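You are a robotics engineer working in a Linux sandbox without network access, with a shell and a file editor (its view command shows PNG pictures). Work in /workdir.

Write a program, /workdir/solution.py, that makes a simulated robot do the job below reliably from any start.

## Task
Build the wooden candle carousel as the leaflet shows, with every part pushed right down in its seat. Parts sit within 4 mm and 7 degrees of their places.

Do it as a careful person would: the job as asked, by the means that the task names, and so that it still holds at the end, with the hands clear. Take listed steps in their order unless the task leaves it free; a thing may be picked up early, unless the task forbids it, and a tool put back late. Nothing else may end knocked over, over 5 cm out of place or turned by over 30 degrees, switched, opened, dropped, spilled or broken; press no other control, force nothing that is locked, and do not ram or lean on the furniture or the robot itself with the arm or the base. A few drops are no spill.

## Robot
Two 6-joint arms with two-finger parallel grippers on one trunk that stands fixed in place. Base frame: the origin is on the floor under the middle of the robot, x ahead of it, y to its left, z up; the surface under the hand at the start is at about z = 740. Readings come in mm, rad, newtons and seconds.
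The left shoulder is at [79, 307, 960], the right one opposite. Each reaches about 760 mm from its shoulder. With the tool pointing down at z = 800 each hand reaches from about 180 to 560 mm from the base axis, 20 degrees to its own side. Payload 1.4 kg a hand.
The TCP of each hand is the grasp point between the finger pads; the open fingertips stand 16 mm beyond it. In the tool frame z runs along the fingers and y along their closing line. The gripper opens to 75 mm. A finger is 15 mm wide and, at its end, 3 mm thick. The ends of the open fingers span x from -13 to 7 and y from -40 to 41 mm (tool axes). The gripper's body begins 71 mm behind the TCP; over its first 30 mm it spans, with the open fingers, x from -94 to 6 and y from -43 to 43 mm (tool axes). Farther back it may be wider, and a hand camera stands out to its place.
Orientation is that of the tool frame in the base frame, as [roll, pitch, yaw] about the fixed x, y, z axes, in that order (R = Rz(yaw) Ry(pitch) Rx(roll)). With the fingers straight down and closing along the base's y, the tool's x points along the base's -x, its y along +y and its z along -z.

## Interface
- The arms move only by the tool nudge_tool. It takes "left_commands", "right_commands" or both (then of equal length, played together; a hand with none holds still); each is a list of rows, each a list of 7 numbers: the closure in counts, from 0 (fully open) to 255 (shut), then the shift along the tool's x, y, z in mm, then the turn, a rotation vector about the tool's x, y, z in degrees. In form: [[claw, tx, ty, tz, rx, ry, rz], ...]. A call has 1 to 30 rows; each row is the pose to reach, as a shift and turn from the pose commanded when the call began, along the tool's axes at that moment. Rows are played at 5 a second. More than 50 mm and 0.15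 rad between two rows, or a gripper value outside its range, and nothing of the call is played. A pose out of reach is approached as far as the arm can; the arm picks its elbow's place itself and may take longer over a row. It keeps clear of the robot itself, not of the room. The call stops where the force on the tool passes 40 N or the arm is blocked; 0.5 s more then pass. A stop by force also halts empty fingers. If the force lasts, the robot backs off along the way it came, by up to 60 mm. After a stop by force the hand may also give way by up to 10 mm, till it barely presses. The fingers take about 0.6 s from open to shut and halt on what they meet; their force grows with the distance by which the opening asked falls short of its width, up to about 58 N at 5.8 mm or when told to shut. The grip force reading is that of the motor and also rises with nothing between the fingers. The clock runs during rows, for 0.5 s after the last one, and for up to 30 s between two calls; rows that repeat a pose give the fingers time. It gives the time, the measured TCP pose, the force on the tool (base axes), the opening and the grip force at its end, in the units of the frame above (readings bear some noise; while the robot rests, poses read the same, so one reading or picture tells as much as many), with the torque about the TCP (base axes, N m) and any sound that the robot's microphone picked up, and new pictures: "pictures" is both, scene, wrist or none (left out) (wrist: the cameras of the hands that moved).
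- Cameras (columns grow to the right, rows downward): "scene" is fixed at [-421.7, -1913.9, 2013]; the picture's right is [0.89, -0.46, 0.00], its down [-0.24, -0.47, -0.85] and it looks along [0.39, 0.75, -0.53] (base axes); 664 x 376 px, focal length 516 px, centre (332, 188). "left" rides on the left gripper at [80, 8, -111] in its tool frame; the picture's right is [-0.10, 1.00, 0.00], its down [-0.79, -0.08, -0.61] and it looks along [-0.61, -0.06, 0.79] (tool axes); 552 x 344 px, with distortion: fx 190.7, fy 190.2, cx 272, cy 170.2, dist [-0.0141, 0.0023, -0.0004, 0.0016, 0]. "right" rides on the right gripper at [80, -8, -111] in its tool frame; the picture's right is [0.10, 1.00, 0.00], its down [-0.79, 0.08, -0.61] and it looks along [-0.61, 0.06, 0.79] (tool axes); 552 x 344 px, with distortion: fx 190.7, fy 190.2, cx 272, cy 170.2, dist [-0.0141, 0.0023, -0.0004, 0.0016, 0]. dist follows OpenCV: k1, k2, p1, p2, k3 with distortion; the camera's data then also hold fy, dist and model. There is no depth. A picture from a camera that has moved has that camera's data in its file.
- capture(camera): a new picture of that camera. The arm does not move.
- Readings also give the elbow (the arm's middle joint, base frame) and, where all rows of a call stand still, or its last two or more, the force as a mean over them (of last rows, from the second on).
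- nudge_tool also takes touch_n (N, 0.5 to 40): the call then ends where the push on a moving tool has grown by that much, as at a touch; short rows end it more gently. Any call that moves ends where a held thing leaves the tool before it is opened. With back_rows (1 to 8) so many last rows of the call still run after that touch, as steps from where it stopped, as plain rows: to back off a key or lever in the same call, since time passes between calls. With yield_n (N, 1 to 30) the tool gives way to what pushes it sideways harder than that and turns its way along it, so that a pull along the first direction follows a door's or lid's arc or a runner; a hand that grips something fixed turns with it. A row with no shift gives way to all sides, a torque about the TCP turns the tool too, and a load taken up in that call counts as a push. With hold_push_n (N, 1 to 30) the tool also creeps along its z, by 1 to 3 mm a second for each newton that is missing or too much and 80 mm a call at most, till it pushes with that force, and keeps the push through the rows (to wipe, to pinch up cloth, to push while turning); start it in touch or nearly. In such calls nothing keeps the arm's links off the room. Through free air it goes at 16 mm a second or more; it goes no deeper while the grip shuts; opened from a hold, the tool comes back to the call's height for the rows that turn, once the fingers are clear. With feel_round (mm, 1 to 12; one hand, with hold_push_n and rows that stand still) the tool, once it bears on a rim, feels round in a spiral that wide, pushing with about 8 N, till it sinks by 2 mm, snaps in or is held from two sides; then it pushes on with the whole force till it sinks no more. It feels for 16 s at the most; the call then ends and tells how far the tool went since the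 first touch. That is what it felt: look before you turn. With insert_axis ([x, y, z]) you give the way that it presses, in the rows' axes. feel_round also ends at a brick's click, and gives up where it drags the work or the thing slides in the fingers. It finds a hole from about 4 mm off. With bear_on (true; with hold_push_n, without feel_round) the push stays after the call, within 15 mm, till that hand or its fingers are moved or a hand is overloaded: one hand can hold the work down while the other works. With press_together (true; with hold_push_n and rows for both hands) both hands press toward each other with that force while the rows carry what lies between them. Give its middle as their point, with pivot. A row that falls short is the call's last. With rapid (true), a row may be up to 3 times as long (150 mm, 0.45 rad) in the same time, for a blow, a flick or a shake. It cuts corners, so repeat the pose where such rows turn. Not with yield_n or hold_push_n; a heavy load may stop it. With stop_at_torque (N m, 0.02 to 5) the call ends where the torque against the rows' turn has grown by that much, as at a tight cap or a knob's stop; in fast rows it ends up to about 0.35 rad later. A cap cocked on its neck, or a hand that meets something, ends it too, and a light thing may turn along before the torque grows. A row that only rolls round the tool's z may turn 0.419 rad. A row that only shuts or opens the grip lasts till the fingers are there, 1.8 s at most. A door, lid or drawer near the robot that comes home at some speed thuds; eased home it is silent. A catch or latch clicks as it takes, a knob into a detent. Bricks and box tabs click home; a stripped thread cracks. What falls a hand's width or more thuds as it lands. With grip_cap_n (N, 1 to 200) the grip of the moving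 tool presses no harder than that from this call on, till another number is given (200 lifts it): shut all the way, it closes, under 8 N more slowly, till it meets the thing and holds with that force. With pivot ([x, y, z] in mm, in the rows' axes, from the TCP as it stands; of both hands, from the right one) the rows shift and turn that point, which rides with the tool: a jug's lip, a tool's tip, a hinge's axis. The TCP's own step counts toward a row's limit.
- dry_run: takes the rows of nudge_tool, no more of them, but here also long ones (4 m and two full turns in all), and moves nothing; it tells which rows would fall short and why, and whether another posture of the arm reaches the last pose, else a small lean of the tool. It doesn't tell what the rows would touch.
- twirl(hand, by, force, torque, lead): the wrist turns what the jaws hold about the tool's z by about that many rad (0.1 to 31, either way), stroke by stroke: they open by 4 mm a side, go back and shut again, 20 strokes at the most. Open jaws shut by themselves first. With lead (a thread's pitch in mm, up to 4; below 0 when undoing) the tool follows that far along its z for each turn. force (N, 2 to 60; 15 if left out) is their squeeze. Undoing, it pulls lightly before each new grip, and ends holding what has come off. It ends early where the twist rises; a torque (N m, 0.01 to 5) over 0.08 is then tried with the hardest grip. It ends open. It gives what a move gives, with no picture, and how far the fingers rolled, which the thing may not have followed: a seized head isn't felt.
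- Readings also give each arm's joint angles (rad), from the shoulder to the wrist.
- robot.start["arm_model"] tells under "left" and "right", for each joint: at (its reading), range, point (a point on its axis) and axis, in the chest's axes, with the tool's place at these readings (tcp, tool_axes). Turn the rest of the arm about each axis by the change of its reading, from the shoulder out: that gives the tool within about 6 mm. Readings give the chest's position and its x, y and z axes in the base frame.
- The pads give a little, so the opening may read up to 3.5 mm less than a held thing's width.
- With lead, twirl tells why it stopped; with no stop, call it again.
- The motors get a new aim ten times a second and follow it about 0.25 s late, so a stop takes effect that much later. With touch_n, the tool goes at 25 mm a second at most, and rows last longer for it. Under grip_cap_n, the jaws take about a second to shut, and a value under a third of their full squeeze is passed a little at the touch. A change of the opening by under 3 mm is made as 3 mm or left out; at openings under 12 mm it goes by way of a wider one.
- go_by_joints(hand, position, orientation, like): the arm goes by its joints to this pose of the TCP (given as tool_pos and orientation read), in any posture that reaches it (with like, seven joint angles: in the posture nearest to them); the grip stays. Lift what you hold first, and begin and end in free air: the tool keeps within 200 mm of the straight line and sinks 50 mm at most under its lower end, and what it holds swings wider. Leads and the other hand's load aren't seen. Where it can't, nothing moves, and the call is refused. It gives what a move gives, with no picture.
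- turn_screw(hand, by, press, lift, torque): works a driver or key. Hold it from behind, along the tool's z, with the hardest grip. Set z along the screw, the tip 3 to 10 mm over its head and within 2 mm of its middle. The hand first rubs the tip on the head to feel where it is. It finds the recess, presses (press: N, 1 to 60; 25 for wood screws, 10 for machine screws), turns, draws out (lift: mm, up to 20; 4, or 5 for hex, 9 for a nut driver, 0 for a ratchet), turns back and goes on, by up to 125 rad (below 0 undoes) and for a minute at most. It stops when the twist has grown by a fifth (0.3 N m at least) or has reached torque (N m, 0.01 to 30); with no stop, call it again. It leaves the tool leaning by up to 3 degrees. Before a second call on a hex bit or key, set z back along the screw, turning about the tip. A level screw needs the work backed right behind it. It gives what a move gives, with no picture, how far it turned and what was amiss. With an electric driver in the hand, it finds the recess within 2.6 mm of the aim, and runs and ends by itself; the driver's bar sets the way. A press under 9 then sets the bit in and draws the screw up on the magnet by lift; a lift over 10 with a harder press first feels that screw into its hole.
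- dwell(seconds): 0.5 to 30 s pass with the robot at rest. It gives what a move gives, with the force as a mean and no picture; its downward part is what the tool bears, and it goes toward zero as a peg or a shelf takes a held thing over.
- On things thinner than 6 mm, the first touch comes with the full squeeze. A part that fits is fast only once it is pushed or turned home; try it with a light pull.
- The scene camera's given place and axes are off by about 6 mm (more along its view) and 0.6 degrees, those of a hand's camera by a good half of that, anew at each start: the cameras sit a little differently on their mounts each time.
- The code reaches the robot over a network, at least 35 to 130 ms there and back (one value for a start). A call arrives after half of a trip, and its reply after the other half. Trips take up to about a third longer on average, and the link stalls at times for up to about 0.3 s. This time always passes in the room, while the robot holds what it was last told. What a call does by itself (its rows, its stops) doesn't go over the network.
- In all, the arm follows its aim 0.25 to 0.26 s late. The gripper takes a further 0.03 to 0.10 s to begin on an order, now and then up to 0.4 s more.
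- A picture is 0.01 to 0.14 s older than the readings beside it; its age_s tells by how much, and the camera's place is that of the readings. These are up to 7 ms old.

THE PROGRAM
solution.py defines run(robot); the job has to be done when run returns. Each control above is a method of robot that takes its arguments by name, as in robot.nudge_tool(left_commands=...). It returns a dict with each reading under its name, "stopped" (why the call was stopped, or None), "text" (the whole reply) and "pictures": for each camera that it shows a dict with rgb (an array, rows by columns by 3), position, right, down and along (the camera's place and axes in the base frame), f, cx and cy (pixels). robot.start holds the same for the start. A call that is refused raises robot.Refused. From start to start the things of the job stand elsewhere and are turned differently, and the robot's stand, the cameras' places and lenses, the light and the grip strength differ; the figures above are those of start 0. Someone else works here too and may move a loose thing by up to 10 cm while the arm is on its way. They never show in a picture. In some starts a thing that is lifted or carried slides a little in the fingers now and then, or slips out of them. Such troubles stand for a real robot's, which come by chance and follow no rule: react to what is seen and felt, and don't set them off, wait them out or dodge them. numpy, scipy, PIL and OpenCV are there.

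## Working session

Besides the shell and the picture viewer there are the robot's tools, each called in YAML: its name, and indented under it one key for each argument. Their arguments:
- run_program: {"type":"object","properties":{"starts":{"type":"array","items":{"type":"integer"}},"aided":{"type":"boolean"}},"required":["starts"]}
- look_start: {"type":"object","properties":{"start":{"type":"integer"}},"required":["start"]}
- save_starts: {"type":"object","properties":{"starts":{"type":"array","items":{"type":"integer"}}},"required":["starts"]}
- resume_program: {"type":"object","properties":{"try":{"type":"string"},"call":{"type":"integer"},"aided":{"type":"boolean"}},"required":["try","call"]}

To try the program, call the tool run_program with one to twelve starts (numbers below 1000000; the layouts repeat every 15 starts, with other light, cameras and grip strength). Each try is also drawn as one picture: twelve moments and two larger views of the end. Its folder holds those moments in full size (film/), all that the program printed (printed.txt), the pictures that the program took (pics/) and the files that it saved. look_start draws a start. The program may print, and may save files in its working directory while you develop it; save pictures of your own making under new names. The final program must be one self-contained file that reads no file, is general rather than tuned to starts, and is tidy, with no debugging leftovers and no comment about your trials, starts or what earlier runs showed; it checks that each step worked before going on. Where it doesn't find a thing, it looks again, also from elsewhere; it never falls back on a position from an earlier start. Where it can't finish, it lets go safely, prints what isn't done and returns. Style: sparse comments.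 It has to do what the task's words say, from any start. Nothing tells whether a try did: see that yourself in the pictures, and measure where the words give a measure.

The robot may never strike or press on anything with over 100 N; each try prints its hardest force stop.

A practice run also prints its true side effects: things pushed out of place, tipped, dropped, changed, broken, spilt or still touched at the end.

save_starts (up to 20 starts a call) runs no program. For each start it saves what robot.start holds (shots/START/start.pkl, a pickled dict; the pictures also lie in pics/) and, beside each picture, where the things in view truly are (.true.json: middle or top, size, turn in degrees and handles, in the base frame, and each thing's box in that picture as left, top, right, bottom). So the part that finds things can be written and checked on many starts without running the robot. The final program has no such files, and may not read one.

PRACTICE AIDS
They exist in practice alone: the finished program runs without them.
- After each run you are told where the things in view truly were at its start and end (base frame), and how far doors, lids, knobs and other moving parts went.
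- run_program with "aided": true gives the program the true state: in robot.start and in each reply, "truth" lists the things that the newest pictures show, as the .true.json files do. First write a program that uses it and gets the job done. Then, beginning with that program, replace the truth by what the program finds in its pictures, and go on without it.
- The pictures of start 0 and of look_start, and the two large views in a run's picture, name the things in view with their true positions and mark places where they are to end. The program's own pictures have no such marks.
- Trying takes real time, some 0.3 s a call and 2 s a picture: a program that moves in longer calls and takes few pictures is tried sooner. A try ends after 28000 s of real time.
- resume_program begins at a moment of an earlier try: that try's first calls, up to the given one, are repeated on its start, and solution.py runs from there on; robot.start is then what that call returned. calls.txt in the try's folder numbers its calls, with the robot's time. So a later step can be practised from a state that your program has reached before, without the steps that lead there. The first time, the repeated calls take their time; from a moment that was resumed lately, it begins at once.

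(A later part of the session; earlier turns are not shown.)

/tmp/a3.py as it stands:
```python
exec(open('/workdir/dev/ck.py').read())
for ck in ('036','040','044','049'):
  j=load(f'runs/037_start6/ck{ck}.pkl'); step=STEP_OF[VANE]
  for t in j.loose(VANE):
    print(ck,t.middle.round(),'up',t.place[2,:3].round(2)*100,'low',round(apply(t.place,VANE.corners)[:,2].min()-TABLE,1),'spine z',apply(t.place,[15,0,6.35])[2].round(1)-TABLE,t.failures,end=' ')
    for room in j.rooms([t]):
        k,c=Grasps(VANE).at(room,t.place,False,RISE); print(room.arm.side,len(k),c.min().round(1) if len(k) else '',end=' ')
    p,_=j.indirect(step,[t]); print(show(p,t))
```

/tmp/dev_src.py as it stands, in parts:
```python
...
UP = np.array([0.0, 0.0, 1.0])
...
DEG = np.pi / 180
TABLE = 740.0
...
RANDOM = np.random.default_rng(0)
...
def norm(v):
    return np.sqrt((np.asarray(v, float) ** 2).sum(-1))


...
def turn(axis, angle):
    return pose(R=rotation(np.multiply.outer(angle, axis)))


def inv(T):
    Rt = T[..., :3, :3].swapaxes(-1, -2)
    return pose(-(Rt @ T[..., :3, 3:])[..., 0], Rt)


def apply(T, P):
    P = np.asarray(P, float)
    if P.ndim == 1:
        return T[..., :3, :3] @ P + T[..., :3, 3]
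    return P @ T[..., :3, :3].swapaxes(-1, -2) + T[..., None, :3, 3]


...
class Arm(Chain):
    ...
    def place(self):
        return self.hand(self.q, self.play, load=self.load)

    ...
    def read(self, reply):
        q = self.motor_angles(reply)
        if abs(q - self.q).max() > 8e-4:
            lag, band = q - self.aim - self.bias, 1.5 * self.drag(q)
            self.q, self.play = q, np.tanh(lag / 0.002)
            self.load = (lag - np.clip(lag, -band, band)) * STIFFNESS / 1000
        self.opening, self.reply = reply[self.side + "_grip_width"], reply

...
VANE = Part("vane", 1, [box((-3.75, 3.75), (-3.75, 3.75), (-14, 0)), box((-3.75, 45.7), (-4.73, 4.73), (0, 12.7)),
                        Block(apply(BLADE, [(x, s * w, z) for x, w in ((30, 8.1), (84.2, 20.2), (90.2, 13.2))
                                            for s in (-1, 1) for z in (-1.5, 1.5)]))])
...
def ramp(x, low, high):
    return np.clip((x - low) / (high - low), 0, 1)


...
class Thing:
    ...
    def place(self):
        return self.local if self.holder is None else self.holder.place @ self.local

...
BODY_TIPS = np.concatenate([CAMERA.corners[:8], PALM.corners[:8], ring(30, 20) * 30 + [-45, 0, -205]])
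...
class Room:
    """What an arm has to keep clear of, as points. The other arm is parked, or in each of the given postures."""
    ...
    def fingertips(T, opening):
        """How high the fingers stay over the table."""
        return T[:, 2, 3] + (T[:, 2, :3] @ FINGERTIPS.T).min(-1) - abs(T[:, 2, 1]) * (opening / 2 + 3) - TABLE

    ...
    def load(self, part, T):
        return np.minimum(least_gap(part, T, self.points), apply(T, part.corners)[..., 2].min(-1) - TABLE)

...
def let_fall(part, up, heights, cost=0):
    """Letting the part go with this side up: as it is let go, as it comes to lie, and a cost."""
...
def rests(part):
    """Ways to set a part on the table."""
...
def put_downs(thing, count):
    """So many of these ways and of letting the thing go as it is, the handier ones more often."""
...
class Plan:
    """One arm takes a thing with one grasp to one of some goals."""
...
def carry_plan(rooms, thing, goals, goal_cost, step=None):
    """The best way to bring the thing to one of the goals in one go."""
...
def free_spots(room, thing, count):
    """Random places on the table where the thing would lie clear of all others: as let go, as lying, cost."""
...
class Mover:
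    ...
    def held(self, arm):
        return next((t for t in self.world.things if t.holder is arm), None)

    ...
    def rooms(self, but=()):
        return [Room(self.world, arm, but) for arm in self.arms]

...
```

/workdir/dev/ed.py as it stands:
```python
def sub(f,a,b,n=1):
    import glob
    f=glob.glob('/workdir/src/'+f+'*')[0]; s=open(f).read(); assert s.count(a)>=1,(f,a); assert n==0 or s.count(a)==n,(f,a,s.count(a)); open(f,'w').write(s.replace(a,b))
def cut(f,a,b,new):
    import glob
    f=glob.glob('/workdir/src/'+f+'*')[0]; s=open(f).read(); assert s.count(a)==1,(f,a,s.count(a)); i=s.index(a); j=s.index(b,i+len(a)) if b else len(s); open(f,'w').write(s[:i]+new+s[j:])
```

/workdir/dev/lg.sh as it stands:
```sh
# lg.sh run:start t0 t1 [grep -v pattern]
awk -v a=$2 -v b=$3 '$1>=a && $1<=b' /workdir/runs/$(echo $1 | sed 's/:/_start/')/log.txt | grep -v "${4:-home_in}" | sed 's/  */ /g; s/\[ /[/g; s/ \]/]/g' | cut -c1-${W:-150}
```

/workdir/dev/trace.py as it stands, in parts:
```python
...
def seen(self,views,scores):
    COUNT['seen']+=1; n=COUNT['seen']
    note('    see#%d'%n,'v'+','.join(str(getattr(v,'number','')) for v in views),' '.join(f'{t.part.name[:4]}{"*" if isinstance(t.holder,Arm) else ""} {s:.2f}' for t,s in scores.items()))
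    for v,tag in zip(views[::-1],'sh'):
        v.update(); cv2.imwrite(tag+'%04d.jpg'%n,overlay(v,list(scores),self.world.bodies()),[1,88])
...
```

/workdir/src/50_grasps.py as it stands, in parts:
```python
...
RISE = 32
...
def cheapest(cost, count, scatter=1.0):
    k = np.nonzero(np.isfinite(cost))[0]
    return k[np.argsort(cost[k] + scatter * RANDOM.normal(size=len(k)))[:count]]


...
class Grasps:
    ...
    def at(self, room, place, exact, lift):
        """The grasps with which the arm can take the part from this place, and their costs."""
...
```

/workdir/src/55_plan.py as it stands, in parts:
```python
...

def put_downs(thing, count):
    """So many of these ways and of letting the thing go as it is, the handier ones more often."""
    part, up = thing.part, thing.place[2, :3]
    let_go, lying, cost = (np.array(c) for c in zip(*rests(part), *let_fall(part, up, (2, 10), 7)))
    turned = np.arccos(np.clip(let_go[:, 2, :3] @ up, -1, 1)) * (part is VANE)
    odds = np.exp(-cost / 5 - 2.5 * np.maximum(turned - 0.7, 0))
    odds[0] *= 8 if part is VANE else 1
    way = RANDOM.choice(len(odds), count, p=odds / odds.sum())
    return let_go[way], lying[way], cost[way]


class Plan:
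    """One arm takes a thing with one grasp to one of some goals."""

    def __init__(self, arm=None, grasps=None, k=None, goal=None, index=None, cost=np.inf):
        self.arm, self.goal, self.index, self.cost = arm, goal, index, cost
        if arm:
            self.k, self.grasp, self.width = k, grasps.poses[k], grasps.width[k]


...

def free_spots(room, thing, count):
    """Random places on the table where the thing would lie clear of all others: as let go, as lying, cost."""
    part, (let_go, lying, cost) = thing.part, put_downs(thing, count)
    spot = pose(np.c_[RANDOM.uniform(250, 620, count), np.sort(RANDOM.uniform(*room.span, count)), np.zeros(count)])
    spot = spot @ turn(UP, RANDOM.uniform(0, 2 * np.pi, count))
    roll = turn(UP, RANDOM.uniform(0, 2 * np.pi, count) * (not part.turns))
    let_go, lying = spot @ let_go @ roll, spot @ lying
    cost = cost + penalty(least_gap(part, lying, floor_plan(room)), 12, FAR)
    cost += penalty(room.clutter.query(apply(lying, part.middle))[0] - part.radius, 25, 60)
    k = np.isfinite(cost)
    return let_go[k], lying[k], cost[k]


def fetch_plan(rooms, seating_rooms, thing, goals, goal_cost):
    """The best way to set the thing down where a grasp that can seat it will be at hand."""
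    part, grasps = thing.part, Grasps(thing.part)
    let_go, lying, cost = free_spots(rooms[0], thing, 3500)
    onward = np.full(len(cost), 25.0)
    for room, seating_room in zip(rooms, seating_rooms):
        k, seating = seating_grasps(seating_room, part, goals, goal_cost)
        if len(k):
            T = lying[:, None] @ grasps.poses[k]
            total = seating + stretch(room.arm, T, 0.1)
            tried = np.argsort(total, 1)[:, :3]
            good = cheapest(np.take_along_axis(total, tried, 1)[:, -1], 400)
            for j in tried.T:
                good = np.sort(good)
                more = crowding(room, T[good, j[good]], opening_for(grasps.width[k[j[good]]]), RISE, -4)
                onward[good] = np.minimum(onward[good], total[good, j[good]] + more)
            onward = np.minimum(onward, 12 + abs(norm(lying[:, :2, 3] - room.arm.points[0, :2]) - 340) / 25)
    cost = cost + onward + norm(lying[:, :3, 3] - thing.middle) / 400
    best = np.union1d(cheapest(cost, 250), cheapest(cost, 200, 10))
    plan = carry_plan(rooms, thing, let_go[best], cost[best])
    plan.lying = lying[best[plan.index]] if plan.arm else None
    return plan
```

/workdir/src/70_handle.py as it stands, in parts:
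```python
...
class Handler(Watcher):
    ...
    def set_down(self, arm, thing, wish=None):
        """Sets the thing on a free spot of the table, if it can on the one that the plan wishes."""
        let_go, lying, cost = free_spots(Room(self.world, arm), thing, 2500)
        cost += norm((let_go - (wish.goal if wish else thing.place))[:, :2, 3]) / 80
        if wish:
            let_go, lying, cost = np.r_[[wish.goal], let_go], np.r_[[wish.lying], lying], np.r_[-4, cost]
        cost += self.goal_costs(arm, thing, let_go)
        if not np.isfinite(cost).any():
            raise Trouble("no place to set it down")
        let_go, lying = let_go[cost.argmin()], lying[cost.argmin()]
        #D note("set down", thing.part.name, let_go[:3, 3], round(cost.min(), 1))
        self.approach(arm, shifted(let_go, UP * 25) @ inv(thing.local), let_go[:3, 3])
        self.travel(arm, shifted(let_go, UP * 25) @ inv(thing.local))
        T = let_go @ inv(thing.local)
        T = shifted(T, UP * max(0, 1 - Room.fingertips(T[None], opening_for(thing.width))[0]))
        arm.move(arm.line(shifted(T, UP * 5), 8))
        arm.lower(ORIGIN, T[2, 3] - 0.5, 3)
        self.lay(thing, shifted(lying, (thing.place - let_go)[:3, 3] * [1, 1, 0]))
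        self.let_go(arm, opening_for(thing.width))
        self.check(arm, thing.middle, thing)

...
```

```bash
cd /workdir && export OMP_NUM_THREADS=1 OPENBLAS_NUM_THREADS=1 && grep -n "free_spots\|put_downs" src/*.py && python3 - <<'E'
exec(open('/workdir/dev/ed.py').read())
cut('55','def put_downs(','class Plan:','''def put_downs(thing, held, count):
    """So many of these ways and of letting the thing go as it is, the more often the more of the grasps they suit."""
    part = thing.part
    let_go, lying, cost = (np.array(c) for c in zip(*rests(part), *let_fall(part, thing.place[2, :3], (2, 10), 7)))
    rolls = turn(UP, np.arange(0, 360, 360 if part.turns else 15) * DEG)
    let_go, lying, cost = (let_go[:, None] @ rolls).reshape(-1, 4, 4), np.repeat(lying, len(rolls), 0), np.repeat(cost, len(rolls))
    T = (let_go[:, None] @ held).reshape(-1, 4, 4)
    handy = (Room.fingertips(T, 25) > -1) & (apply(T, BODY_TIPS)[..., 2].min(-1) > TABLE + 5) * ramp(-T[:, 2, 2], -0.3, 0.6)
    odds = np.exp(-cost / 7) * np.sqrt(handy.reshape(len(cost), -1).mean(1)) + 1e-9
    odds[0] *= 8 if part is VANE else 1
    way = RANDOM.choice(len(odds), count, p=odds / odds.sum())
    return let_go[way], lying[way], cost[way]


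'''.replace("handy = (Room.fingertips(T, 25) > -1) & (apply(T, BODY_TIPS)[..., 2].min(-1) > TABLE + 5) * ramp(-T[:, 2, 2], -0.3, 0.6)","handy = ramp(-T[:, 2, 2], -0.3, 0.6) * (Room.fingertips(T, 25) > -1) * (apply(T, BODY_TIPS)[..., 2].min(-1) > TABLE + 3)"))
sub('55','def free_spots(room, thing, count):','def free_spots(room, thing, held, count):')
sub('55','put_downs(thing, count)\n    spot','put_downs(thing, held, count)\n    spot')
sub('55','''    roll = turn(UP, RANDOM.uniform(0, 2 * np.pi, count) * (not part.turns))
    let_go, lying = spot @ let_go @ roll, spot @ lying
''','''    let_go, lying = spot @ let_go, spot @ lying
''')
sub('55','''    let_go, lying, cost = free_spots(rooms[0], thing, 3500)
''','''    k, cost = (np.concatenate(c) for c in zip(*(grasps.at(room, thing.place, False, RISE) for room in rooms)))
    if not len(k):
        return Plan()
    let_go, lying, cost = free_spots(rooms[0], thing, grasps.held[k[cheapest(cost, 200, 2)]], 3500)
''')
sub('55','''    best = np.union1d(cheapest(cost, 250), cheapest(cost, 200, 10))
    plan = carry_plan(rooms, thing, let_go[best], cost[best])
    plan.lying = lying[best[plan.index]] if plan.arm else None
    return plan''','''    for best in (np.union1d(cheapest(cost, 250), cheapest(cost, 200, 10)), cheapest(cost, 1200, 30)):
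        plan = carry_plan(rooms, thing, let_go[best], cost[best])
        if plan.arm:
            plan.lying = lying[best[plan.index]]
            break
    return plan''')
sub('70','free_spots(Room(self.world, arm), thing, 2500)','free_spots(Room(self.world, arm), thing, inv(thing.local)[None], 2500)')
E
python3 /tmp/a3.py | cat
```

```text
src/55_plan.py:44:def put_downs(thing, count):
src/55_plan.py:108:def free_spots(room, thing, count):
src/55_plan.py:110:    part, (let_go, lying, cost) = thing.part, put_downs(thing, count)
src/55_plan.py:124:    let_go, lying, cost = free_spots(rooms[0], thing, 3500)
src/70_handle.py:82:        let_go, lying, cost = free_spots(Room(self.world, arm), thing, 2500)
036 [413. -68. 756.] up [  6.  78. -62.] low 3.3 spine z 12.0 1 left 3 3.1 right 20 1.2 right c11.1 w14 at [19. 14.  3.] tilt 26->74 from [377. -44. 755.] to [ 366. -150.  769.]
036 [ 561. -120.  751.] up [  1.  24. -97.] low -0.9 spine z 6.600000000000023 0.5 left 0  right 1 3.6 right c44.7 w8 at [  0.  10. -17.] tilt 46->32 from [ 521. -102.  753.] to [ 368. -193.  766.]
040 [337. -39. 750.] up [  0.  79. -62.] low -1.6 spine z 7.7999999999999545 1.5 left 27 1.7 right 16 1.1 right c15.9 w8 at [ 0. 12. -8.] tilt 53->55 from [301. -15. 752.] to [323. -70. 799.]
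040 [ 561. -120.  751.] up [  1.  24. -97.] low -0.8 spine z 6.600000000000023 0.5 left 0  right 1 3.6 right c45.8 w8 at [  0.  10. -17.] tilt 46->32 from [ 521. -103.  753.] to [ 361. -122.  766.]
044 [338. 388. 752.] up [ -0.  29. -96.] low 0.9 spine z 8.5 2.0 left 100 1.1 right 0  left c32.4 w8 at [  0.  -0. -20.] tilt 17->61 from [296. 377. 755.] to [414. 217. 780.]
044 [442. -84. 751.] up [  0.  25. -97.] low -0.6 spine z 7.2999999999999545 0.5 left 0  right 1 2.5 right c43.2 w8 at [  0.  11. -15.] tilt 53->39 from [406. -61. 753.] to [297. -48. 766.]
049 [338. 388. 752.] up [ -0.  29. -96.] low 0.9 spine z 8.5 2.0 left 100 1.1 right 0  left c32.2 w8 at [  0.  -4. -19.] tilt 39->39 from [296. 377. 755.] to [371. 156. 780.]
049 [406. -74. 750.] up [ -0.  25. -97.] low -1.3 spine z 6.5 0.5 left 3 4.0 right 10 1.8 right c32.9 w14 at [ 7.  2. -5.] tilt 11->70 from [372. -48. 753.] to [ 410. -263.  780.]
```

```bash
cd /workdir && export OMP_NUM_THREADS=1 OPENBLAS_NUM_THREADS=1 && for n in 6 7; do FLIP=1 timeout 280 python3 dev/kinsim.py $n 2>&1 | tr '\n' ';'; echo; done; cat /tmp/rs1.txt | tail -n +5
```

```text
The carousel is built.;6 t 1630 cpu 144 {'trou': 3, 't0': 25.100000000000005, 'spin': 1, 'turn': 4, 'tree': 4, 'pill': 2, 'cand': 4, 'cros': 1, 'hub': 1, 'vane': 22} trouble 3 tight 0;
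The carousel is built.;7 t 1548 cpu 124 {'trou': 0, 't0': 24.700000000000006, 'spin': 1, 'turn': 1, 'tree': 4, 'pill': 2, 'cand': 4, 'cros': 3, 'hub': 1, 'vane': 16} trouble 0 tight 0;
037:14 g-0.3 bas 71 rac 78 boa 78 spi 65 pil 69 65 can 81 80 79 79 tur 81 hub 79 tre 87 83 67 cro 87 van 77 70 67 65 65 64 36s
037:3 g0.1 bas 69 rac 69 boa 68 spi 61 pil 58 54 can 77 75 70 67 tur 78 hub 64 tre 66 60 56 cro 78 van 77 68 67 65 65 64 36s
037:6 g2.3 bas 73 rac 76 boa 71 spi 65 pil 66 61 can 81 80 79 79 tur 82 hub 74 tre 78 73 67 cro 87 van 78 71 69 61 58 58 36s
037:7 g-1.3 bas 70 rac 70 boa 75 spi 65 pil 55 50 can 77 76 74 70 tur 72 hub 72 tre 78 74 55 cro 81 van 71 68 63 62 59 55 26s
037:9 g1.3 bas 72 rac 68 boa 72 spi 57 pil 60 59 can 78 75 75 74 tur 83 hub 75 tre 79 70 67 cro 83 van 80 71 69 66 63 62 27s
036:10 g-0.3 bas 68 rac 71 boa 67 spi 62 pil 60 55 can 78 78 78 76 tur 74 hub 74 tre 81 74 62 cro 69 van 69 69 64 56 50 50 26s
036:11 g-0.9 bas 74 rac 76 boa 62 spi 71 pil 55 53 can 78 77 76 76 tur 78 hub 73 tre 76 72 62 cro 74 van 56 76 75 74 69 62 29s
036:12 g-0.1 bas 63 rac 71 boa 61 spi 56 pil 54 47 can 69 69 68 67 tur 73 hub 64 tre 69 55 54 cro 60 van 65 60 58 55 53 46 39s
036:13 g-0.1 bas 69 rac 71 boa 70 spi 69 pil 61 56 can 76 74 73 72 tur 77 hub 69 tre 71 59 58 cro 67 van 61 68 62 61 57 50 23s
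```

```bash
cd /workdir && export OMP_NUM_THREADS=1 OPENBLAS_NUM_THREADS=1 && P='home_in\|see#\|homed\|  seen\|## ck\|at grasp\|lookout\|resync'; W=150 sh dev/lg.sh 037:9 1020 1170 "$P"; echo; W=150 sh dev/lg.sh 037:9 1830 1930 "$P"; echo;  W=150 sh dev/lg.sh 037:3 950 1030 'homed\|home_in'; echo; W=150 sh dev/lg.sh 037:12 400 470 "$P"; echo; W=150 sh dev/lg.sh 037:0 800 870 "$P"
```

```text
1027.2 direct none
1027.2 fetch none
1027.2 drag crossbar right [639.5 -390.8 746.6] [-3.7 -37.9 0.] tilt 47.12
1058.8 direct none
1058.8 fetch none
1058.8 TROUBLE Trouble('no grasp')
1068.3 direct none
1068.3 fetch none
1068.3 grasp vane right c26.2 w16 at [25. -11. 8.] tilt 22->53 from [605. -345. 746.] to [517. -141. 762.]
1080.1 TROUBLE Trouble("the grasp doesn't suit")
1082.3 direct none
1082.3 fetch none
1082.3 drag crossbar right [633.2 -413.7 746.9] [-40.3 -39.1 0.] tilt 43.77
1113.6 direct none
1113.6 fetch none
1113.6 drag crossbar right [605.1 -442.6 747.1] [-74.7 -0.8 0.] tilt 47.26
1150.0 direct right c2.8 w24 at [-26. 0. 19.] tilt 22->22 from [536. -434. 740.] to [442. 22. 880.]
1150.0 grasp crossbar right c2.8 w24 at [-26. 0. 19.] tilt 22->22 from [536. -434. 740.] to [442. 22. 880.]
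1167.1 width 23.2 of 24.0
1168.8 in hand [-0.3 0.2 0.2 -1.7 -0.2 0.] 23.2
1168.8 seat crossbar [442.3 22. 879.6] 0.2

1840.6 width 9.2 of 9.5
1842.2 in hand [1.2 -0.1 -3.3 1.2 -0. 0.1] 9.2
1842.2 seat vane [458. 33.8 927.3] 0.7
1887.4 sunk [-0.3 0.1 -1.5] [-0.5 0.4 -0.1] Fz 2.4 w 9.2
1888.8 sunk [3.3 -0.2 -1.9] [-0.1 -0.1 -0.1] Fz 3.2 w 9.2
1889.9 pushed [4.6 -0.2 -2.2] [0.1 -0.5 -0.] Fz 1.3 w 9.2
1890.9 entered? [-1.6 -2. 1.] [3.5 -4.5 0.8] Fz -0.1 w 9.2
1893.2 TROUBLE Stopped('out of reach')
1897.1 TROUBLE Unfit()
1898.8 set down vane [304.4 11.7 754.5] 2.0
1907.1 turned turntable -12.61 0.46
1916.3 direct right c1.8 w9 at [11. 0. 16.] tilt 37->32 from [302. 8. 754.] to [462. 37. 925.]
1916.3 grasp vane right c1.8 w9 at [11. 0. 16.] tilt 37->32 from [302. 8. 754.] to [462. 37. 925.]

 958.9 at grasp [0.1 0.2 0.5 0.2 0.6 0.1]
 961.1 width 9.2 of 9.5
 962.6 see#114 v203 vane* 0.76
 962.6 in hand [0.6 0.3 0.5 0.1 -0.4 0.1] 9.2
 962.6 set down vane [343.8 -151.7 754.5] -3.7
 967.2 see#115 v204 boar 0.56 base 0.67 vane 0.02 vane 0.62 vane* 0.78 pill 0.61 turn 0.67 cand 0.72
 967.2 look for vane [309.7 -32.3 747.6]
 967.2 found 0 0.44 [351.9 63. 770.]
 977.8 see#116 v205 vane 0.01
 977.8 found 1 0.77 [233.3 34.8 747.1]
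 977.8 see#117 v205 vane 0.76
 977.8 TROUBLE Trouble('a thing had to be looked for')
 977.8 ## ck 16 cpu 162 real 1511 rss 239 354
 981.5 see#118 v206 vane* 0.75
 981.5 set down vane [354.8 -23.4 754.5] 0.8
 985.5 see#119 v207 rack 0.67 base 0.57 vane 0.74 vane* 0.73 spin 0.49 pill 0.72 turn 0.70 cand 0.71 tree 0.75
 994.0 see#120 v208 base 0.60 vane 0.70 vane 0.80
 994.0 ## ck 17 cpu 164 real 1535 rss 211 354
 994.0 direct right c2.7 w24 at [26. 0. 19.] tilt 22->23 from [563. -393. 739.] to [469. -100. 880.]
 994.0 grasp crossbar right c2.7 w24 at [26. 0. 19.] tilt 22->23 from [563. -393. 739.] to [469. -100. 880.]
1002.4 see#121 v209 boar 0.71 cros 0.77 vane 0.69
1003.8 see#122 v210 boar 0.67 cros 0.76 vane 0.70
1023.3 at grasp [-0.2 -0.5 0.5 0.6 0.3 0.1]
1025.6 width 22.9 of 24.0
1027.2 see#123 v211 cros* 0.72
1027.2 in hand [-1.3 0. 0.7 1.1 0.1 -0.2] 22.9
1027.2 seat crossbar [468.9 -99.2 880.1] 0.3

 400.5 width 22.7 of 21.2
 402.1 in hand [0.6 -0.4 0.2 0. 1.8 0.7] 22.7
 402.1 seat tree [295. -186. 785.3] 1.2
 433.0 touch [0.7 1.6 1.] [0.4 -0.5 -0.5] Fz 2.9 w 22.7
 434.6 slid [2.2 -8.6 -6.9] [1.4 0.8 0.4] Fz -0.9 w 22.7
 438.0 entered? [0.8 -0.7 -7.1] [0. 6.2 8.9] Fz 0.1 w 22.7
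 438.0 TROUBLE Trouble('out of reach')
 440.6 seat tree [293.6 -180.8 782.2] engaged
 446.5 pressed [1.8 0.3 -1.5] [-0.1 0.7 0.1] Fz 4.1 w 22.7
 447.5 eased [-0.1 -1.1 0.4] [0.5 -0.5 0.3] Fz 0.8 w 22.7
 452.3 released [0.4 -0.9 0.3] [0.6 0.5 0.2] Fz -3.8 w 40.8
 452.3 direct none
 452.3 spun left c1.8 w21 at [-6. 2. 36.] tilt 45->45 from [553. 195. 740.] to [331. -145. 783.]
 452.3 grasp spindle right c0.1 w8 at [0. -1. 131.] tilt 14->14 from [328. -179. 744.] to [328. -179. 744.]

 817.2 touch [-1.6 0.3 -2.5] [-0.1 0.2 0.3] Fz 1.5 w 12.7
 818.9 slid [-0.3 -2.9 -6.2] [-0.7 0.1 0.] Fz 2.6 w 12.7
 822.3 entered? [1.7 -3.4 -5.4] [-0.3 -0.1 0.1] Fz 0.5 w 12.7
 824.2 pressed [1.2 -1.5 4.6] [-0.2 -0.3 -0.2] Fz 11.1 w 12.7
 825.2 eased [1.4 -0.8 5.2] [-0. -0.3 -0.2] Fz 0.4 w 12.7
 828.0 pressed [1. -2.7 4.8] [-0.8 -0.4 0.] Fz 16.8 w 12.7
 829.1 eased [1.9 -1.3 5.2] [-0.5 -0.3 0.1] Fz 0.6 w 12.7
 831.9 pressed [1.8 -3.1 4.7] [-0.8 -0.5 0.] Fz 19.7 w 12.7
 833.1 eased [2.6 -1.8 5.2] [-0.4 -0.5 0.2] Fz 0.8 w 12.7
 837.2 released [2.8 -2.2 4.7] [-0.8 -1.1 0.1] Fz -4.1 w 30.8
 837.2 TROUBLE Trouble("it doesn't sit right")
 841.1 grasp candle right c0.0 w14 at [0. -1. 47.] tilt 7->7 from [386. -197. 764.] to [386. -197. 764.]
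 861.6 width 13.0 of 13.7
 861.6 in hand [0.2 -0.6 0.7 -0.1 -0. 0.1] 13.0
 861.6 seat candle [383.6 -194.8 759.3] engaged
```

```bash
cd /workdir && export OMP_NUM_THREADS=1 OPENBLAS_NUM_THREADS=1 && W=150 sh dev/lg.sh 037:0 790 885 'home_in\|homed' | grep -v "^$" | tail -42; cat dev/tr.py
```

```text
 817.2 touch [-1.6 0.3 -2.5] [-0.1 0.2 0.3] Fz 1.5 w 12.7
 818.9 slid [-0.3 -2.9 -6.2] [-0.7 0.1 0.] Fz 2.6 w 12.7
 822.3 see#89 v163,164 base 0.69
 822.3 entered? [1.7 -3.4 -5.4] [-0.3 -0.1 0.1] Fz 0.5 w 12.7
 824.2 pressed [1.2 -1.5 4.6] [-0.2 -0.3 -0.2] Fz 11.1 w 12.7
 825.2 see#90 v165,166 base 0.67
 825.2 eased [1.4 -0.8 5.2] [-0. -0.3 -0.2] Fz 0.4 w 12.7
 828.0 pressed [1. -2.7 4.8] [-0.8 -0.4 0.] Fz 16.8 w 12.7
 829.1 see#91 v167,168 base 0.68
 829.1 eased [1.9 -1.3 5.2] [-0.5 -0.3 0.1] Fz 0.6 w 12.7
 831.9 pressed [1.8 -3.1 4.7] [-0.8 -0.5 0.] Fz 19.7 w 12.7
 833.1 see#92 v169,170 base 0.70
 833.1 eased [2.6 -1.8 5.2] [-0.4 -0.5 0.2] Fz 0.8 w 12.7
 837.2 see#93 v171,172 base 0.71 cand 0.57
 837.2 released [2.8 -2.2 4.7] [-0.8 -1.1 0.1] Fz -4.1 w 30.8
 837.2 TROUBLE Trouble("it doesn't sit right")
 837.2 ## ck 11 cpu 123 real 1431 rss 235 350
 841.1 ## ck 12 cpu 123 real 1435 rss 143 350
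 841.1 grasp candle right c0.0 w14 at [0. -1. 47.] tilt 7->7 from [386. -197. 764.] to [386. -197. 764.]
 851.5 see#94 v173 boar 0.54 base 0.66 spin 0.42 pill 0.38 pill 0.45 turn 0.73 vane 0.47 cand 0.56 tree 0.67 tree 0.61 tree 0.59
 853.5 see#95 v174 boar 0.48 base 0.62 spin 0.54 pill 0.50 pill 0.35 turn 0.67 vane 0.45 cand 0.54 cand 0.57 tree 0.64 tree 0.64 tree 0.66
 859.2 at grasp [-0.2 -0.8 -0.9 -0.1 -0.3 0.1]
 861.6 width 13.0 of 13.7
 861.6 see#96 v175 
 861.6 in hand [0.2 -0.6 0.7 -0.1 -0. 0.1] 13.0
 861.6 seat candle [383.6 -194.8 759.3] engaged
 861.6 lookout 5394 50 c4.3 hid 0.0 d283 el36 az-101
 869.3 see#97 v176,177 base 0.55
 871.3 pressed [1.9 1. 2.4] [0.1 -0.5 0.4] Fz 10.6 w 13.0
 872.3 see#98 v178,179 base 0.60
 872.3 eased [2. 0.8 2.8] [0.1 -0.5 0.3] Fz 0.7 w 13.0
 875.1 pressed [1.7 0.9 2.1] [0.1 -0.4 0.1] Fz 13.6 w 13.0
 876.1 see#99 v180,181 base 0.59
 876.1 eased [2.1 1.3 2.6] [0.2 -0.4 0.2] Fz 0.8 w 13.0
 878.9 pressed [1.6 -0.1 2.] [-0.4 -0.3 0.3] Fz 16.8 w 12.7
 879.9 see#100 v182,183 base 0.59
 879.9 eased [2. 0.4 2.6] [-0.2 -0.4 0.2] Fz 0.9 w 12.7
 884.1 see#101 v184,185 base 0.63 cand 0.56
 884.1 released [-0.2 1.2 -0.6] [0.8 0.3 -0.1] Fz -3.6 w 30.8
 884.1 ## ck 13 cpu 129 real 1523 rss 207 350
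 884.1 direct left c0.9 w14 at [-0. -4. 59.] tilt 37->37 from [450. 226. 744.] to [268. -198. 759.]
 884.1 grasp candle left c0.9 w14 at [-0. -4. 59.] tilt 37->37 from [450. 226. 744.] to [268. -198. 759.]
# tr.py run:start names v1 v2 ...: estimate against truth
exec(open('/workdir/dev/ck.py').read().split("if __name__")[0])
r,s=sys.argv[1].split(':'); names=sys.argv[2].split(',')
for n in sys.argv[3:]:
    f=f'/workdir/runs/{r}_start{s}/v{int(n):04d}.pkl'; j=load(f); tr=pickle.load(open(f,'rb'))[3]
    print('v',n,j.a.side,'t',pickle.load(open(f,'rb'))[0]['time'])
    for t in j.world.things:
        if t.part.name in names:
            c=apply(t.place,t.part.corners); c=t.middle
            x=min([x for x in tr if t.part.name in x['name']],key=lambda x:norm(np.array(x['centre'])-c),default=None)
            print('  ',t.part.name,t.seat,c,'yaw %.0f tilt %.0f'%(np.arctan2(*t.place[1::-1,0])/DEG,np.arccos(min(t.place[2,2],1))/DEG),x and (np.array(x['centre'])-c,x['yaw'],x['tilt']))
```

```bash
cd /workdir && export OMP_NUM_THREADS=1 OPENBLAS_NUM_THREADS=1 && cat > dev/final.py <<'E'
# final.py run: last known truth of all seated parts
import sys,glob,pickle,numpy as np
Z={'spindle':839,'white turntable':797,'green tree':815.5,'turned pillar':821,'red candle':794,'crossbar':887,'red hub':931,'vane':928.5}
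for d in sorted(glob.glob(f'/workdir/runs/{sys.argv[1]}_start*')):
    fs=sorted(glob.glob(d+'/v*.pkl'))[::-1][:60]; seen=[]
    for f in fs:
        tr=pickle.load(open(f,'rb'))[3] or []
        for t in tr:
            n=t['name']; c=np.array(t['centre'])
            if n in Z and (f in fs[:2] or n not in('vane','green tree') ) and not any(m==n and (np.linalg.norm(c-e)<25 or n in('spindle','crossbar','red hub','white turntable')) for m,e,_ in seen): seen.append((n,c,t['tilt']))
    print(d.split('start')[1],' '.join(f"{n.split()[-1][:3]}:"+','.join(f'{c[2]-Z[n]:.0f}/{ti:.0f}' for m,c,ti in seen if m==n and abs(c[2]-Z[n])<12) for n in Z))
E
python3 dev/final.py 037; python3 dev/final.py 036; tail -n +14 /tmp/rs1.txt
```

```text
0 spi:0/1 tur:0/1 tre:-0/1,0/1,0/1 pil:0/0,0/0 can:0/0,0/0,0/0 cro:0/0 hub:0/1 van:-2/4,2/2,-2/4,-0/3,-0/3,2/2
1 spi:0/1 tur:0/1 tre:-0/1,0/1,0/1 pil:0/0,0/0 can: cro:0/0 hub:0/1 van:0/2,0/2,-0/4,-0/3,-0/3,-0/4
12 spi:0/1 tur:0/1 tre:-0/1,0/1,-0/1 pil:0/0,0/0 can: cro:0/0 hub:0/1 van:-0/4,0/3,0/3,-0/3,-0/3,0/3
14 spi:0/1 tur:0/1 tre:-0/1,0/1,0/1 pil:0/0,0/0 can:0/0 cro:0/0 hub:0/1 van:0/2,0/2,-2/4,-0/3,-0/4,0/3
3 spi:0/1 tur:0/1 tre:0/1,-0/1,-0/1 pil:0/0,0/0 can:0/0,0/0 cro:0/0 hub:0/1 van:2/2,-2/4,-0/4,0/3,-0/4,0/3
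4 spi:-1/6 tur: tre: pil:4/0,5/1,4/0,4/0 can: cro: hub: van:
6 spi:0/1 tur:0/1 tre:0/1,0/1,-0/1 pil:1/1,1/1 can:0/0 cro:0/1 hub:0/4 van:0/5,-4/7,-4/7,-0/4
7 spi:0/1 tur:0/1 tre:0/1,0/1,-0/1 pil:0/0,0/0 can:0/0 cro:0/0 hub: van:
9 spi:0/0 tur:0/0 tre:-0/0,0/0,0/0 pil:0/0,0/0 can: cro:0/0 hub:0/1 van:-0/4,-0/3,0/2,-0/3,-0/4,0/2
10 spi:0/1 tur:0/1 tre:-0/1,0/1,0/1 pil:0/0,0/0 can:0/0 cro:0/0 hub:0/1 van:-0/4,0/3,-2/4,0/3,2/2,-0/4
11 spi:0/1 tur:0/1 tre:0/1,0/1,-0/1 pil:0/0,0/0 can: cro:0/0 hub:0/1 van:0/3,-2/4,0/3,-0/4,-0/4,2/2
12 spi:0/2 tur:0/2 tre:0/2,0/2,-0/2 pil:1/1,1/1 can: cro:0/1 hub:0/4 van:-4/7,-0/6,0/5,-4/7
13 spi:0/1 tur:0/1 tre:0/1,-0/1,0/1 pil:0/0,0/0 can: cro:0/0 hub:0/1 van:2/2,-2/4,2/2,-0/3,-2/4,-0/3
14 spi:0/1 tur:0/1 tre:0/1,0/1,-0/1 pil:0/0,0/0 can:0/0 cro:0/0 hub:0/3 van:-2/5,-4/6,2/3,-2/5,2/3
2 spi:0/1 tur:0/1 tre:-0/1,0/1,0/1 pil:0/0,0/0 can:0/0 cro:0/0 hub:0/1 van:-0/3,0/3,-0/4,-0/4,0/2,0/3
3 spi:0/1 tur:0/1 tre:0/1,-0/1,0/1 pil:0/0,0/0 can: cro:0/0 hub: van:
4 spi:0/0 tur:0/0 tre:0/0,0/0 pil:0/0,0/0 can: cro:0/0 hub:1/3 van:-4/6
5 spi:0/1 tur:0/1 tre:-0/1,-0/1,0/1 pil:0/0,0/0 can: cro:0/0 hub:0/1 van:-0/3,0/3,0/2,-0/4,0/3,-0/4
6 spi:0/0 tur:0/0 tre:-0/0,-0/0,0/0 pil:0/0,0/0 can:0/0,0/0 cro:0/0 hub:0/3 van:4/1,-4/7,-2/6,-2/5
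8 spi:0/1 tur:0/1 tre:0/1,-0/1,-0/1 pil:0/0,0/0 can:0/0 cro:0/0 hub:0/1 van:-2/4,0/3,0/3,-0/3,0/2,-0/4
9 spi:0/2 tur:0/2 tre:-0/2,-0/2 pil:0/0,0/0 can: cro: hub: van:
036:14 g-0.3 bas 71 rac 78 boa 78 spi 66 pil 66 66 can 82 81 79 76 tur 79 hub 78 tre 88 79 67 cro 87 van 77 71 66 66 65 63 25s
```

```bash
cd /workdir && ps aux | grep resurvey | head -3; tail -n +13 /tmp/rs1.txt; cat src/64_move.py
```

```text
agent    16165  0.0  0.0   4320  2640 ?        S    19:30   0:00 grep resurvey
036:13 g-0.1 bas 69 rac 71 boa 70 spi 69 pil 61 56 can 76 74 73 72 tur 77 hub 69 tre 71 59 58 cro 67 van 61 68 62 61 57 50 23s
036:14 g-0.3 bas 71 rac 78 boa 78 spi 66 pil 66 66 can 82 81 79 76 tur 79 hub 78 tre 88 79 67 cro 87 van 77 71 66 66 65 63 25s


# ---------------------------------------------------------------- moving about

VANTAGES = (55, 45), (20, 65), (80, 15), (0, 45), (45, 0), (15, 15), (0, 0)


class Trouble(Exception):
    """Something isn't as planned, and the step has to be planned anew."""


class Mover:
    """Moves one arm at a time between the things."""

    def __init__(self, arms, world):
        self.arms, self.world = arms, world

    def held(self, arm):
        return next((t for t in self.world.things if t.holder is arm), None)

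    def has_lost(self, arm):
        thing = self.held(arm)
        return thing is not None and arm.opening < max(0.5 * thing.width - 1, 1)

    def rooms(self, but=()):
        return [Room(self.world, arm, but) for arm in self.arms]

    def room(self, arm):
        return Room(self.world, arm, spacing=5, postures=[arm.other.q])

    def go(self, arm, q):
        room, held = self.room(arm), self.held(arm)
        if room.gaps(q[None], arm.opening, held)[0] < -2:
            raise Trouble("something is in the way")
        way = room.way(arm.q, q, arm.opening, held, 24) or room.way(arm.q, q, arm.opening, held, 10)
        if way is None:
            raise Trouble("no free way")
        arm.move(arm.path(way, 32))

    def park(self, arm):
        if not is_parked(arm):
            self.go(arm, parked(arm))

    def travel(self, arm, T):
        q, slack = arm.solve(T, 2)
        if slack < 0.003:
            raise Trouble("out of reach")
        try:
            self.park(arm.other)
        except Trouble:
            self.park(arm)
            self.park(arm.other)
        self.go(arm, q)

    def vantage(self, arm, T, opening):
        """A free pose behind and above T."""
        poses = np.array([[shifted(T @ pose([0, 0, -back * t]), UP * up * t) for t in (1, 0.6, 0.3)] for back, up in VANTAGES])
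        Q, slack = arm.solve(poses)
        room, held = Room(self.world, arm, spacing=5), self.held(arm)
        gaps = np.minimum(room.gaps(Q[:, 0], arm.opening, held), 8 + room.gaps(Q.reshape(-1, 6), opening, held).reshape(-1, 3).min(1))
        return poses[np.argmax(np.minimum(gaps, 15) - 99 * (slack[:, :1] < [0.01, 0.05]).sum(1)), 0]

    def viewpoint(self, arm, point, bearing, floor):
        """A free pose, no lower than floor, from which the hand's camera sees the point past the fingers."""
        n = 8000
        heading = np.arctan2(*(point - arm.points[0])[1::-1]) + bearing + RANDOM.normal(0, 0.3, n)
        slope, distance = RANDOM.uniform(0.5, 1.4, n), RANDOM.uniform(170, 480, n)
        T = (aimed(heading + RANDOM.normal(0, 0.35, n), RANDOM.uniform(-0.4, 1.1, n))
             @ turn(EX, RANDOM.normal(0, 0.3, n)) @ turn(UP, RANDOM.normal(0, 0.4, n)))
        ray = np.c_[np.cos(heading) * np.cos(slope), np.sin(heading) * np.cos(slope), -np.sin(slope)]
        T[:, :3, 3] = point - ray * distance[:, None] - T[:, :3, :3] @ arm.mount()[:3, 3]
        x, y, z = apply(inv(T @ arm.mount()), point).T
        Q, slack = arm.solve(T)
        good = (abs(x) < 0.7 * z) & (abs(y + 0.38 * z) < 0.14 * z) & (slack > 0.12) & (T[:, 2, 3] > floor) & (T[:, 2, 3] < 1150)
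        k = cheapest(np.where(good, distance / 100 + 2 * abs(slope - 1), np.inf), 40, 0.1)
        k = k[Room(self.world, arm, spacing=5).gaps(Q[k], arm.opening, self.held(arm)) > 20] if len(k) else k
        return T[k[0]] if len(k) else None

    def post_lookout(self, worker, poses, sights, screens):
        """Brings the other hand's camera to where it sees these points from the side, while the worker is in these poses."""
        arm, point, n = worker.other, sights.mean(0), 12000
        heading = np.arctan2(*(point - arm.points[0])[1::-1]) + RANDOM.uniform(-1.3, 1.3, n)
        slope, distance = RANDOM.uniform(0.2, 1, n), RANDOM.uniform(170, 480, n)
        rays = aimed(heading, np.pi / 2 - slope)
        in_picture = turn(EY, RANDOM.normal(0, 0.3, n)) @ turn(EX, RANDOM.uniform(-0.62, -0.2, n))
        T = pose(point - rays[:, :3, 2] * distance[:, None]) @ rays @ turn(UP, RANDOM.normal(np.pi / 2, 0.7, n)) @ in_picture
        x, y, z = np.moveaxis(apply(inv(T), sights), -1, 0)
        across = unit((point - (poses[0] @ worker.mount())[:3, 3]) * [1, 1, 0])
        cost = distance / 70 + 2 * abs(slope - 0.6) + 5 * (np.c_[np.cos(heading), np.sin(heading)] @ across[:2]) ** 2
        cost += 4 * ((abs(x) > 1.1 * z) | (y < -0.8 * z) | (y > -0.1 * z)).mean(1)
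        eyes, T = T[:, :3, 3], T @ inv(arm.mount())
        Q, slack = arm.ik(T)
        cost += penalty(slack, 0.1, 0.2) + np.where((T[:, 2, 3] < 1170) & (T[:, 0, 3] > 190), 0, np.inf)
        room, free = Room(self.world, arm, spacing=5, postures=[worker.q, *worker.solve(poses)[0]]), []
        for k in np.array_split(cheapest(cost, 4000, 0.8), 10):
            if len(free) < 30 and len(k):
                k = k[room.links(Q[k]) > 15]
                Q[k], slack = arm.solve(T[k])
                cost[k] += penalty(room.gaps(Q[k], arm.opening), 15, 28) + penalty(slack, 0.05, 0.1)
                free += list(k[np.isfinite(cost[k])])
        screens = screens + hand_bodies(poses[0], worker.opening)
        free = sorted(sorted(free, key=cost.take)[:50], key=lambda k: cost[k] + 8 * hides(screens, eyes[k], sights, 2).mean())
        #D note("  lookout", np.isfinite(cost).sum(), len(free), *[f"c{cost[k]:.1f} hid {hides(screens, eyes[k], sights, 2).mean():.1f} d{distance[k]:.0f} el{slope[k] / DEG:.0f} az{wrap(heading[k] - np.arctan2(*across[1::-1])) / DEG:.0f}" for k in free[:1]])
        for k in free[:4]:
            with contextlib.suppress(Trouble):
                return self.go(arm, Q[k])

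    def get_clear(self, arm):
        """Draws what the hand holds out of any seat, then moves the hand a little, the way that leaves it most room."""
        room, held = self.room(arm), self.held(arm)
        if held:
            Q, slack = arm.solve(shifted(arm.place, np.outer(np.arange(0, 180, 6), UP)), 2)
            free = (room.load(held.part, arm.hand(Q) @ held.local) > 0.5).argmax()
            if free and slack[:free + 1].min() > 0:
                arm.move(list(Q[1:free + 1]))
        if room.gaps(arm.q[None], arm.opening, held)[0] < (5 if held else 12):
            back = -arm.place[:3, 2]
            ways = [arm.solve(shifted(arm.place, np.outer([4, 10, 20, 35], d))) for d in (UP, unit(UP + back), back)]
            merit = [room.gaps(Q, arm.opening, held).clip(max=12).sum() - 999 * (slack.min() < 0.01) for Q, slack in ways]
            if max(merit) > -500:
                arm.move(list(ways[np.argmax(merit)][0]))
```

```bash
cat /tmp/rs1.txt | cut -c1-200; ps aux | grep python | head; cd /workdir; wc -l src/*.py
```

```text
037:4 g-0.6 bas 73 rac 70 boa 69 spi 73 pil 61 56 can 77 75 75 73 tur 81 hub 74 tre 78 70 67 cro 64 van 73 70 68 67 61 55 25s
037:0 g-1.0 bas 63 rac 69 boa 57 spi 63 pil 60 52 can 75 73 71 70 tur 76 hub 73 tre 62 55 51 cro 68 van 57 53 64 62 58 49 33s
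037:1 g-0.5 bas 69 rac 75 boa 69 spi 69 pil 66 63 can 83 81 78 77 tur 78 hub 79 tre 82 79 76 cro 88 van 61 59 75 64 63 62 38s
037:12 g-0.1 bas 63 rac 71 boa 61 spi 55 pil 53 45 can 71 69 67 67 tur 73 hub 65 tre 72 55 53 cro 62 van 66 60 58 56 53 45 59s
037:14 g-0.3 bas 71 rac 78 boa 78 spi 65 pil 69 65 can 81 80 79 79 tur 81 hub 79 tre 87 83 67 cro 87 van 77 70 67 65 65 64 36s
037:3 g0.1 bas 69 rac 69 boa 68 spi 61 pil 58 54 can 77 75 70 67 tur 78 hub 64 tre 66 60 56 cro 78 van 77 68 67 65 65 64 36s
037:6 g2.3 bas 73 rac 76 boa 71 spi 65 pil 66 61 can 81 80 79 79 tur 82 hub 74 tre 78 73 67 cro 87 van 78 71 69 61 58 58 36s
037:7 g-1.3 bas 70 rac 70 boa 75 spi 65 pil 55 50 can 77 76 74 70 tur 72 hub 72 tre 78 74 55 cro 81 van 71 68 63 62 59 55 26s
037:9 g1.3 bas 72 rac 68 boa 72 spi 57 pil 60 59 can 78 75 75 74 tur 83 hub 75 tre 79 70 67 cro 83 van 80 71 69 66 63 62 27s
036:10 g-0.3 bas 68 rac 71 boa 67 spi 62 pil 60 55 can 78 78 78 76 tur 74 hub 74 tre 81 74 62 cro 69 van 69 69 64 56 50 50 26s
036:11 g-0.9 bas 74 rac 76 boa 62 spi 71 pil 55 53 can 78 77 76 76 tur 78 hub 73 tre 76 72 62 cro 74 van 56 76 75 74 69 62 29s
036:12 g-0.1 bas 63 rac 71 boa 61 spi 56 pil 54 47 can 69 69 68 67 tur 73 hub 64 tre 69 55 54 cro 60 van 65 60 58 55 53 46 39s
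036:13 g-0.1 bas 69 rac 71 boa 70 spi 69 pil 61 56 can 76 74 73 72 tur 77 hub 69 tre 71 59 58 cro 67 van 61 68 62 61 57 50 23s
036:14 g-0.3 bas 71 rac 78 boa 78 spi 66 pil 66 66 can 82 81 79 76 tur 79 hub 78 tre 88 79 67 cro 87 van 77 71 66 66 65 63 25s
036:2 g0.2 bas 71 rac 81 boa 73 spi 68 pil 72 64 can 85 81 80 80 tur 81 hub 76 tre 79 70 66 cro 84 van 79 78 68 67 64 63 25s
agent    16188  0.0  0.0   4320  2680 ?        S    19:30   0:00 grep python
    96 src/00_head.py
   181 src/05_shape.py
   126 src/10_arm.py
   178 src/12_motion.py
    96 src/15_parts.py
   142 src/20_view.py
    99 src/30_calib.py
   133 src/35_fit.py
   171 src/40_world.py
   156 src/45_room.py
   189 src/50_grasps.py
   149 src/55_plan.py
    30 src/60_survey.py
   249 src/62_find.py
   121 src/64_move.py
   233 src/66_look.py
   222 src/70_handle.py
   260 src/75_seat.py
   225 src/80_job.py
  3056 total
```

```bash
cd /workdir; export OMP_NUM_THREADS=1 OPENBLAS_NUM_THREADS=1; cat dev/allk.sh; kill 15820; sleep 1; sh dev/allk.sh 3 4 9 12 2>&1 | tail -30
```

```text
export OMP_NUM_THREADS=1 OPENBLAS_NUM_THREADS=1
echo ${@:-0 1 2 3 4 5 6 7 8 9 10 11 12 13 14} | tr ' ' '\n' | xargs -P2 -I{} sh -c 'timeout 900 python3 /workdir/dev/kinsim.py {} ${SEED:-0} 2>&1 | tr "\n" ";"; echo'
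The carousel is built.;4 t 1343 cpu 89 {'trou': 0, 't0': 24.900000000000002, 'spin': 1, 'turn': 1, 'tree': 4, 'pill': 2, 'cand': 4, 'cros': 3, 'hub': 1, 'vane': 8} trouble 0 tight 0;
The carousel is built.;3 t 1358 cpu 98 {'trou': 0, 't0': 0.0, 'spin': 1, 'turn': 1, 'tree': 4, 'pill': 2, 'cand': 4, 'cros': 2, 'hub': 3, 'vane': 10} trouble 0 tight 0;
The carousel is built.;9 t 1544 cpu 117 {'trou': 0, 't0': 25.500000000000007, 'spin': 1, 'turn': 1, 'tree': 4, 'pill': 2, 'cand': 4, 'cros': 5, 'hub': 1, 'vane': 16} trouble 0 tight 2;
The carousel is built.;12 t 1460 cpu 105 {'trou': 0, 't0': 24.700000000000006, 'spin': 1, 'turn': 1, 'tree': 5, 'pill': 2, 'cand': 4, 'cros': 2, 'hub': 1, 'vane': 12} trouble 0 tight 0;
```

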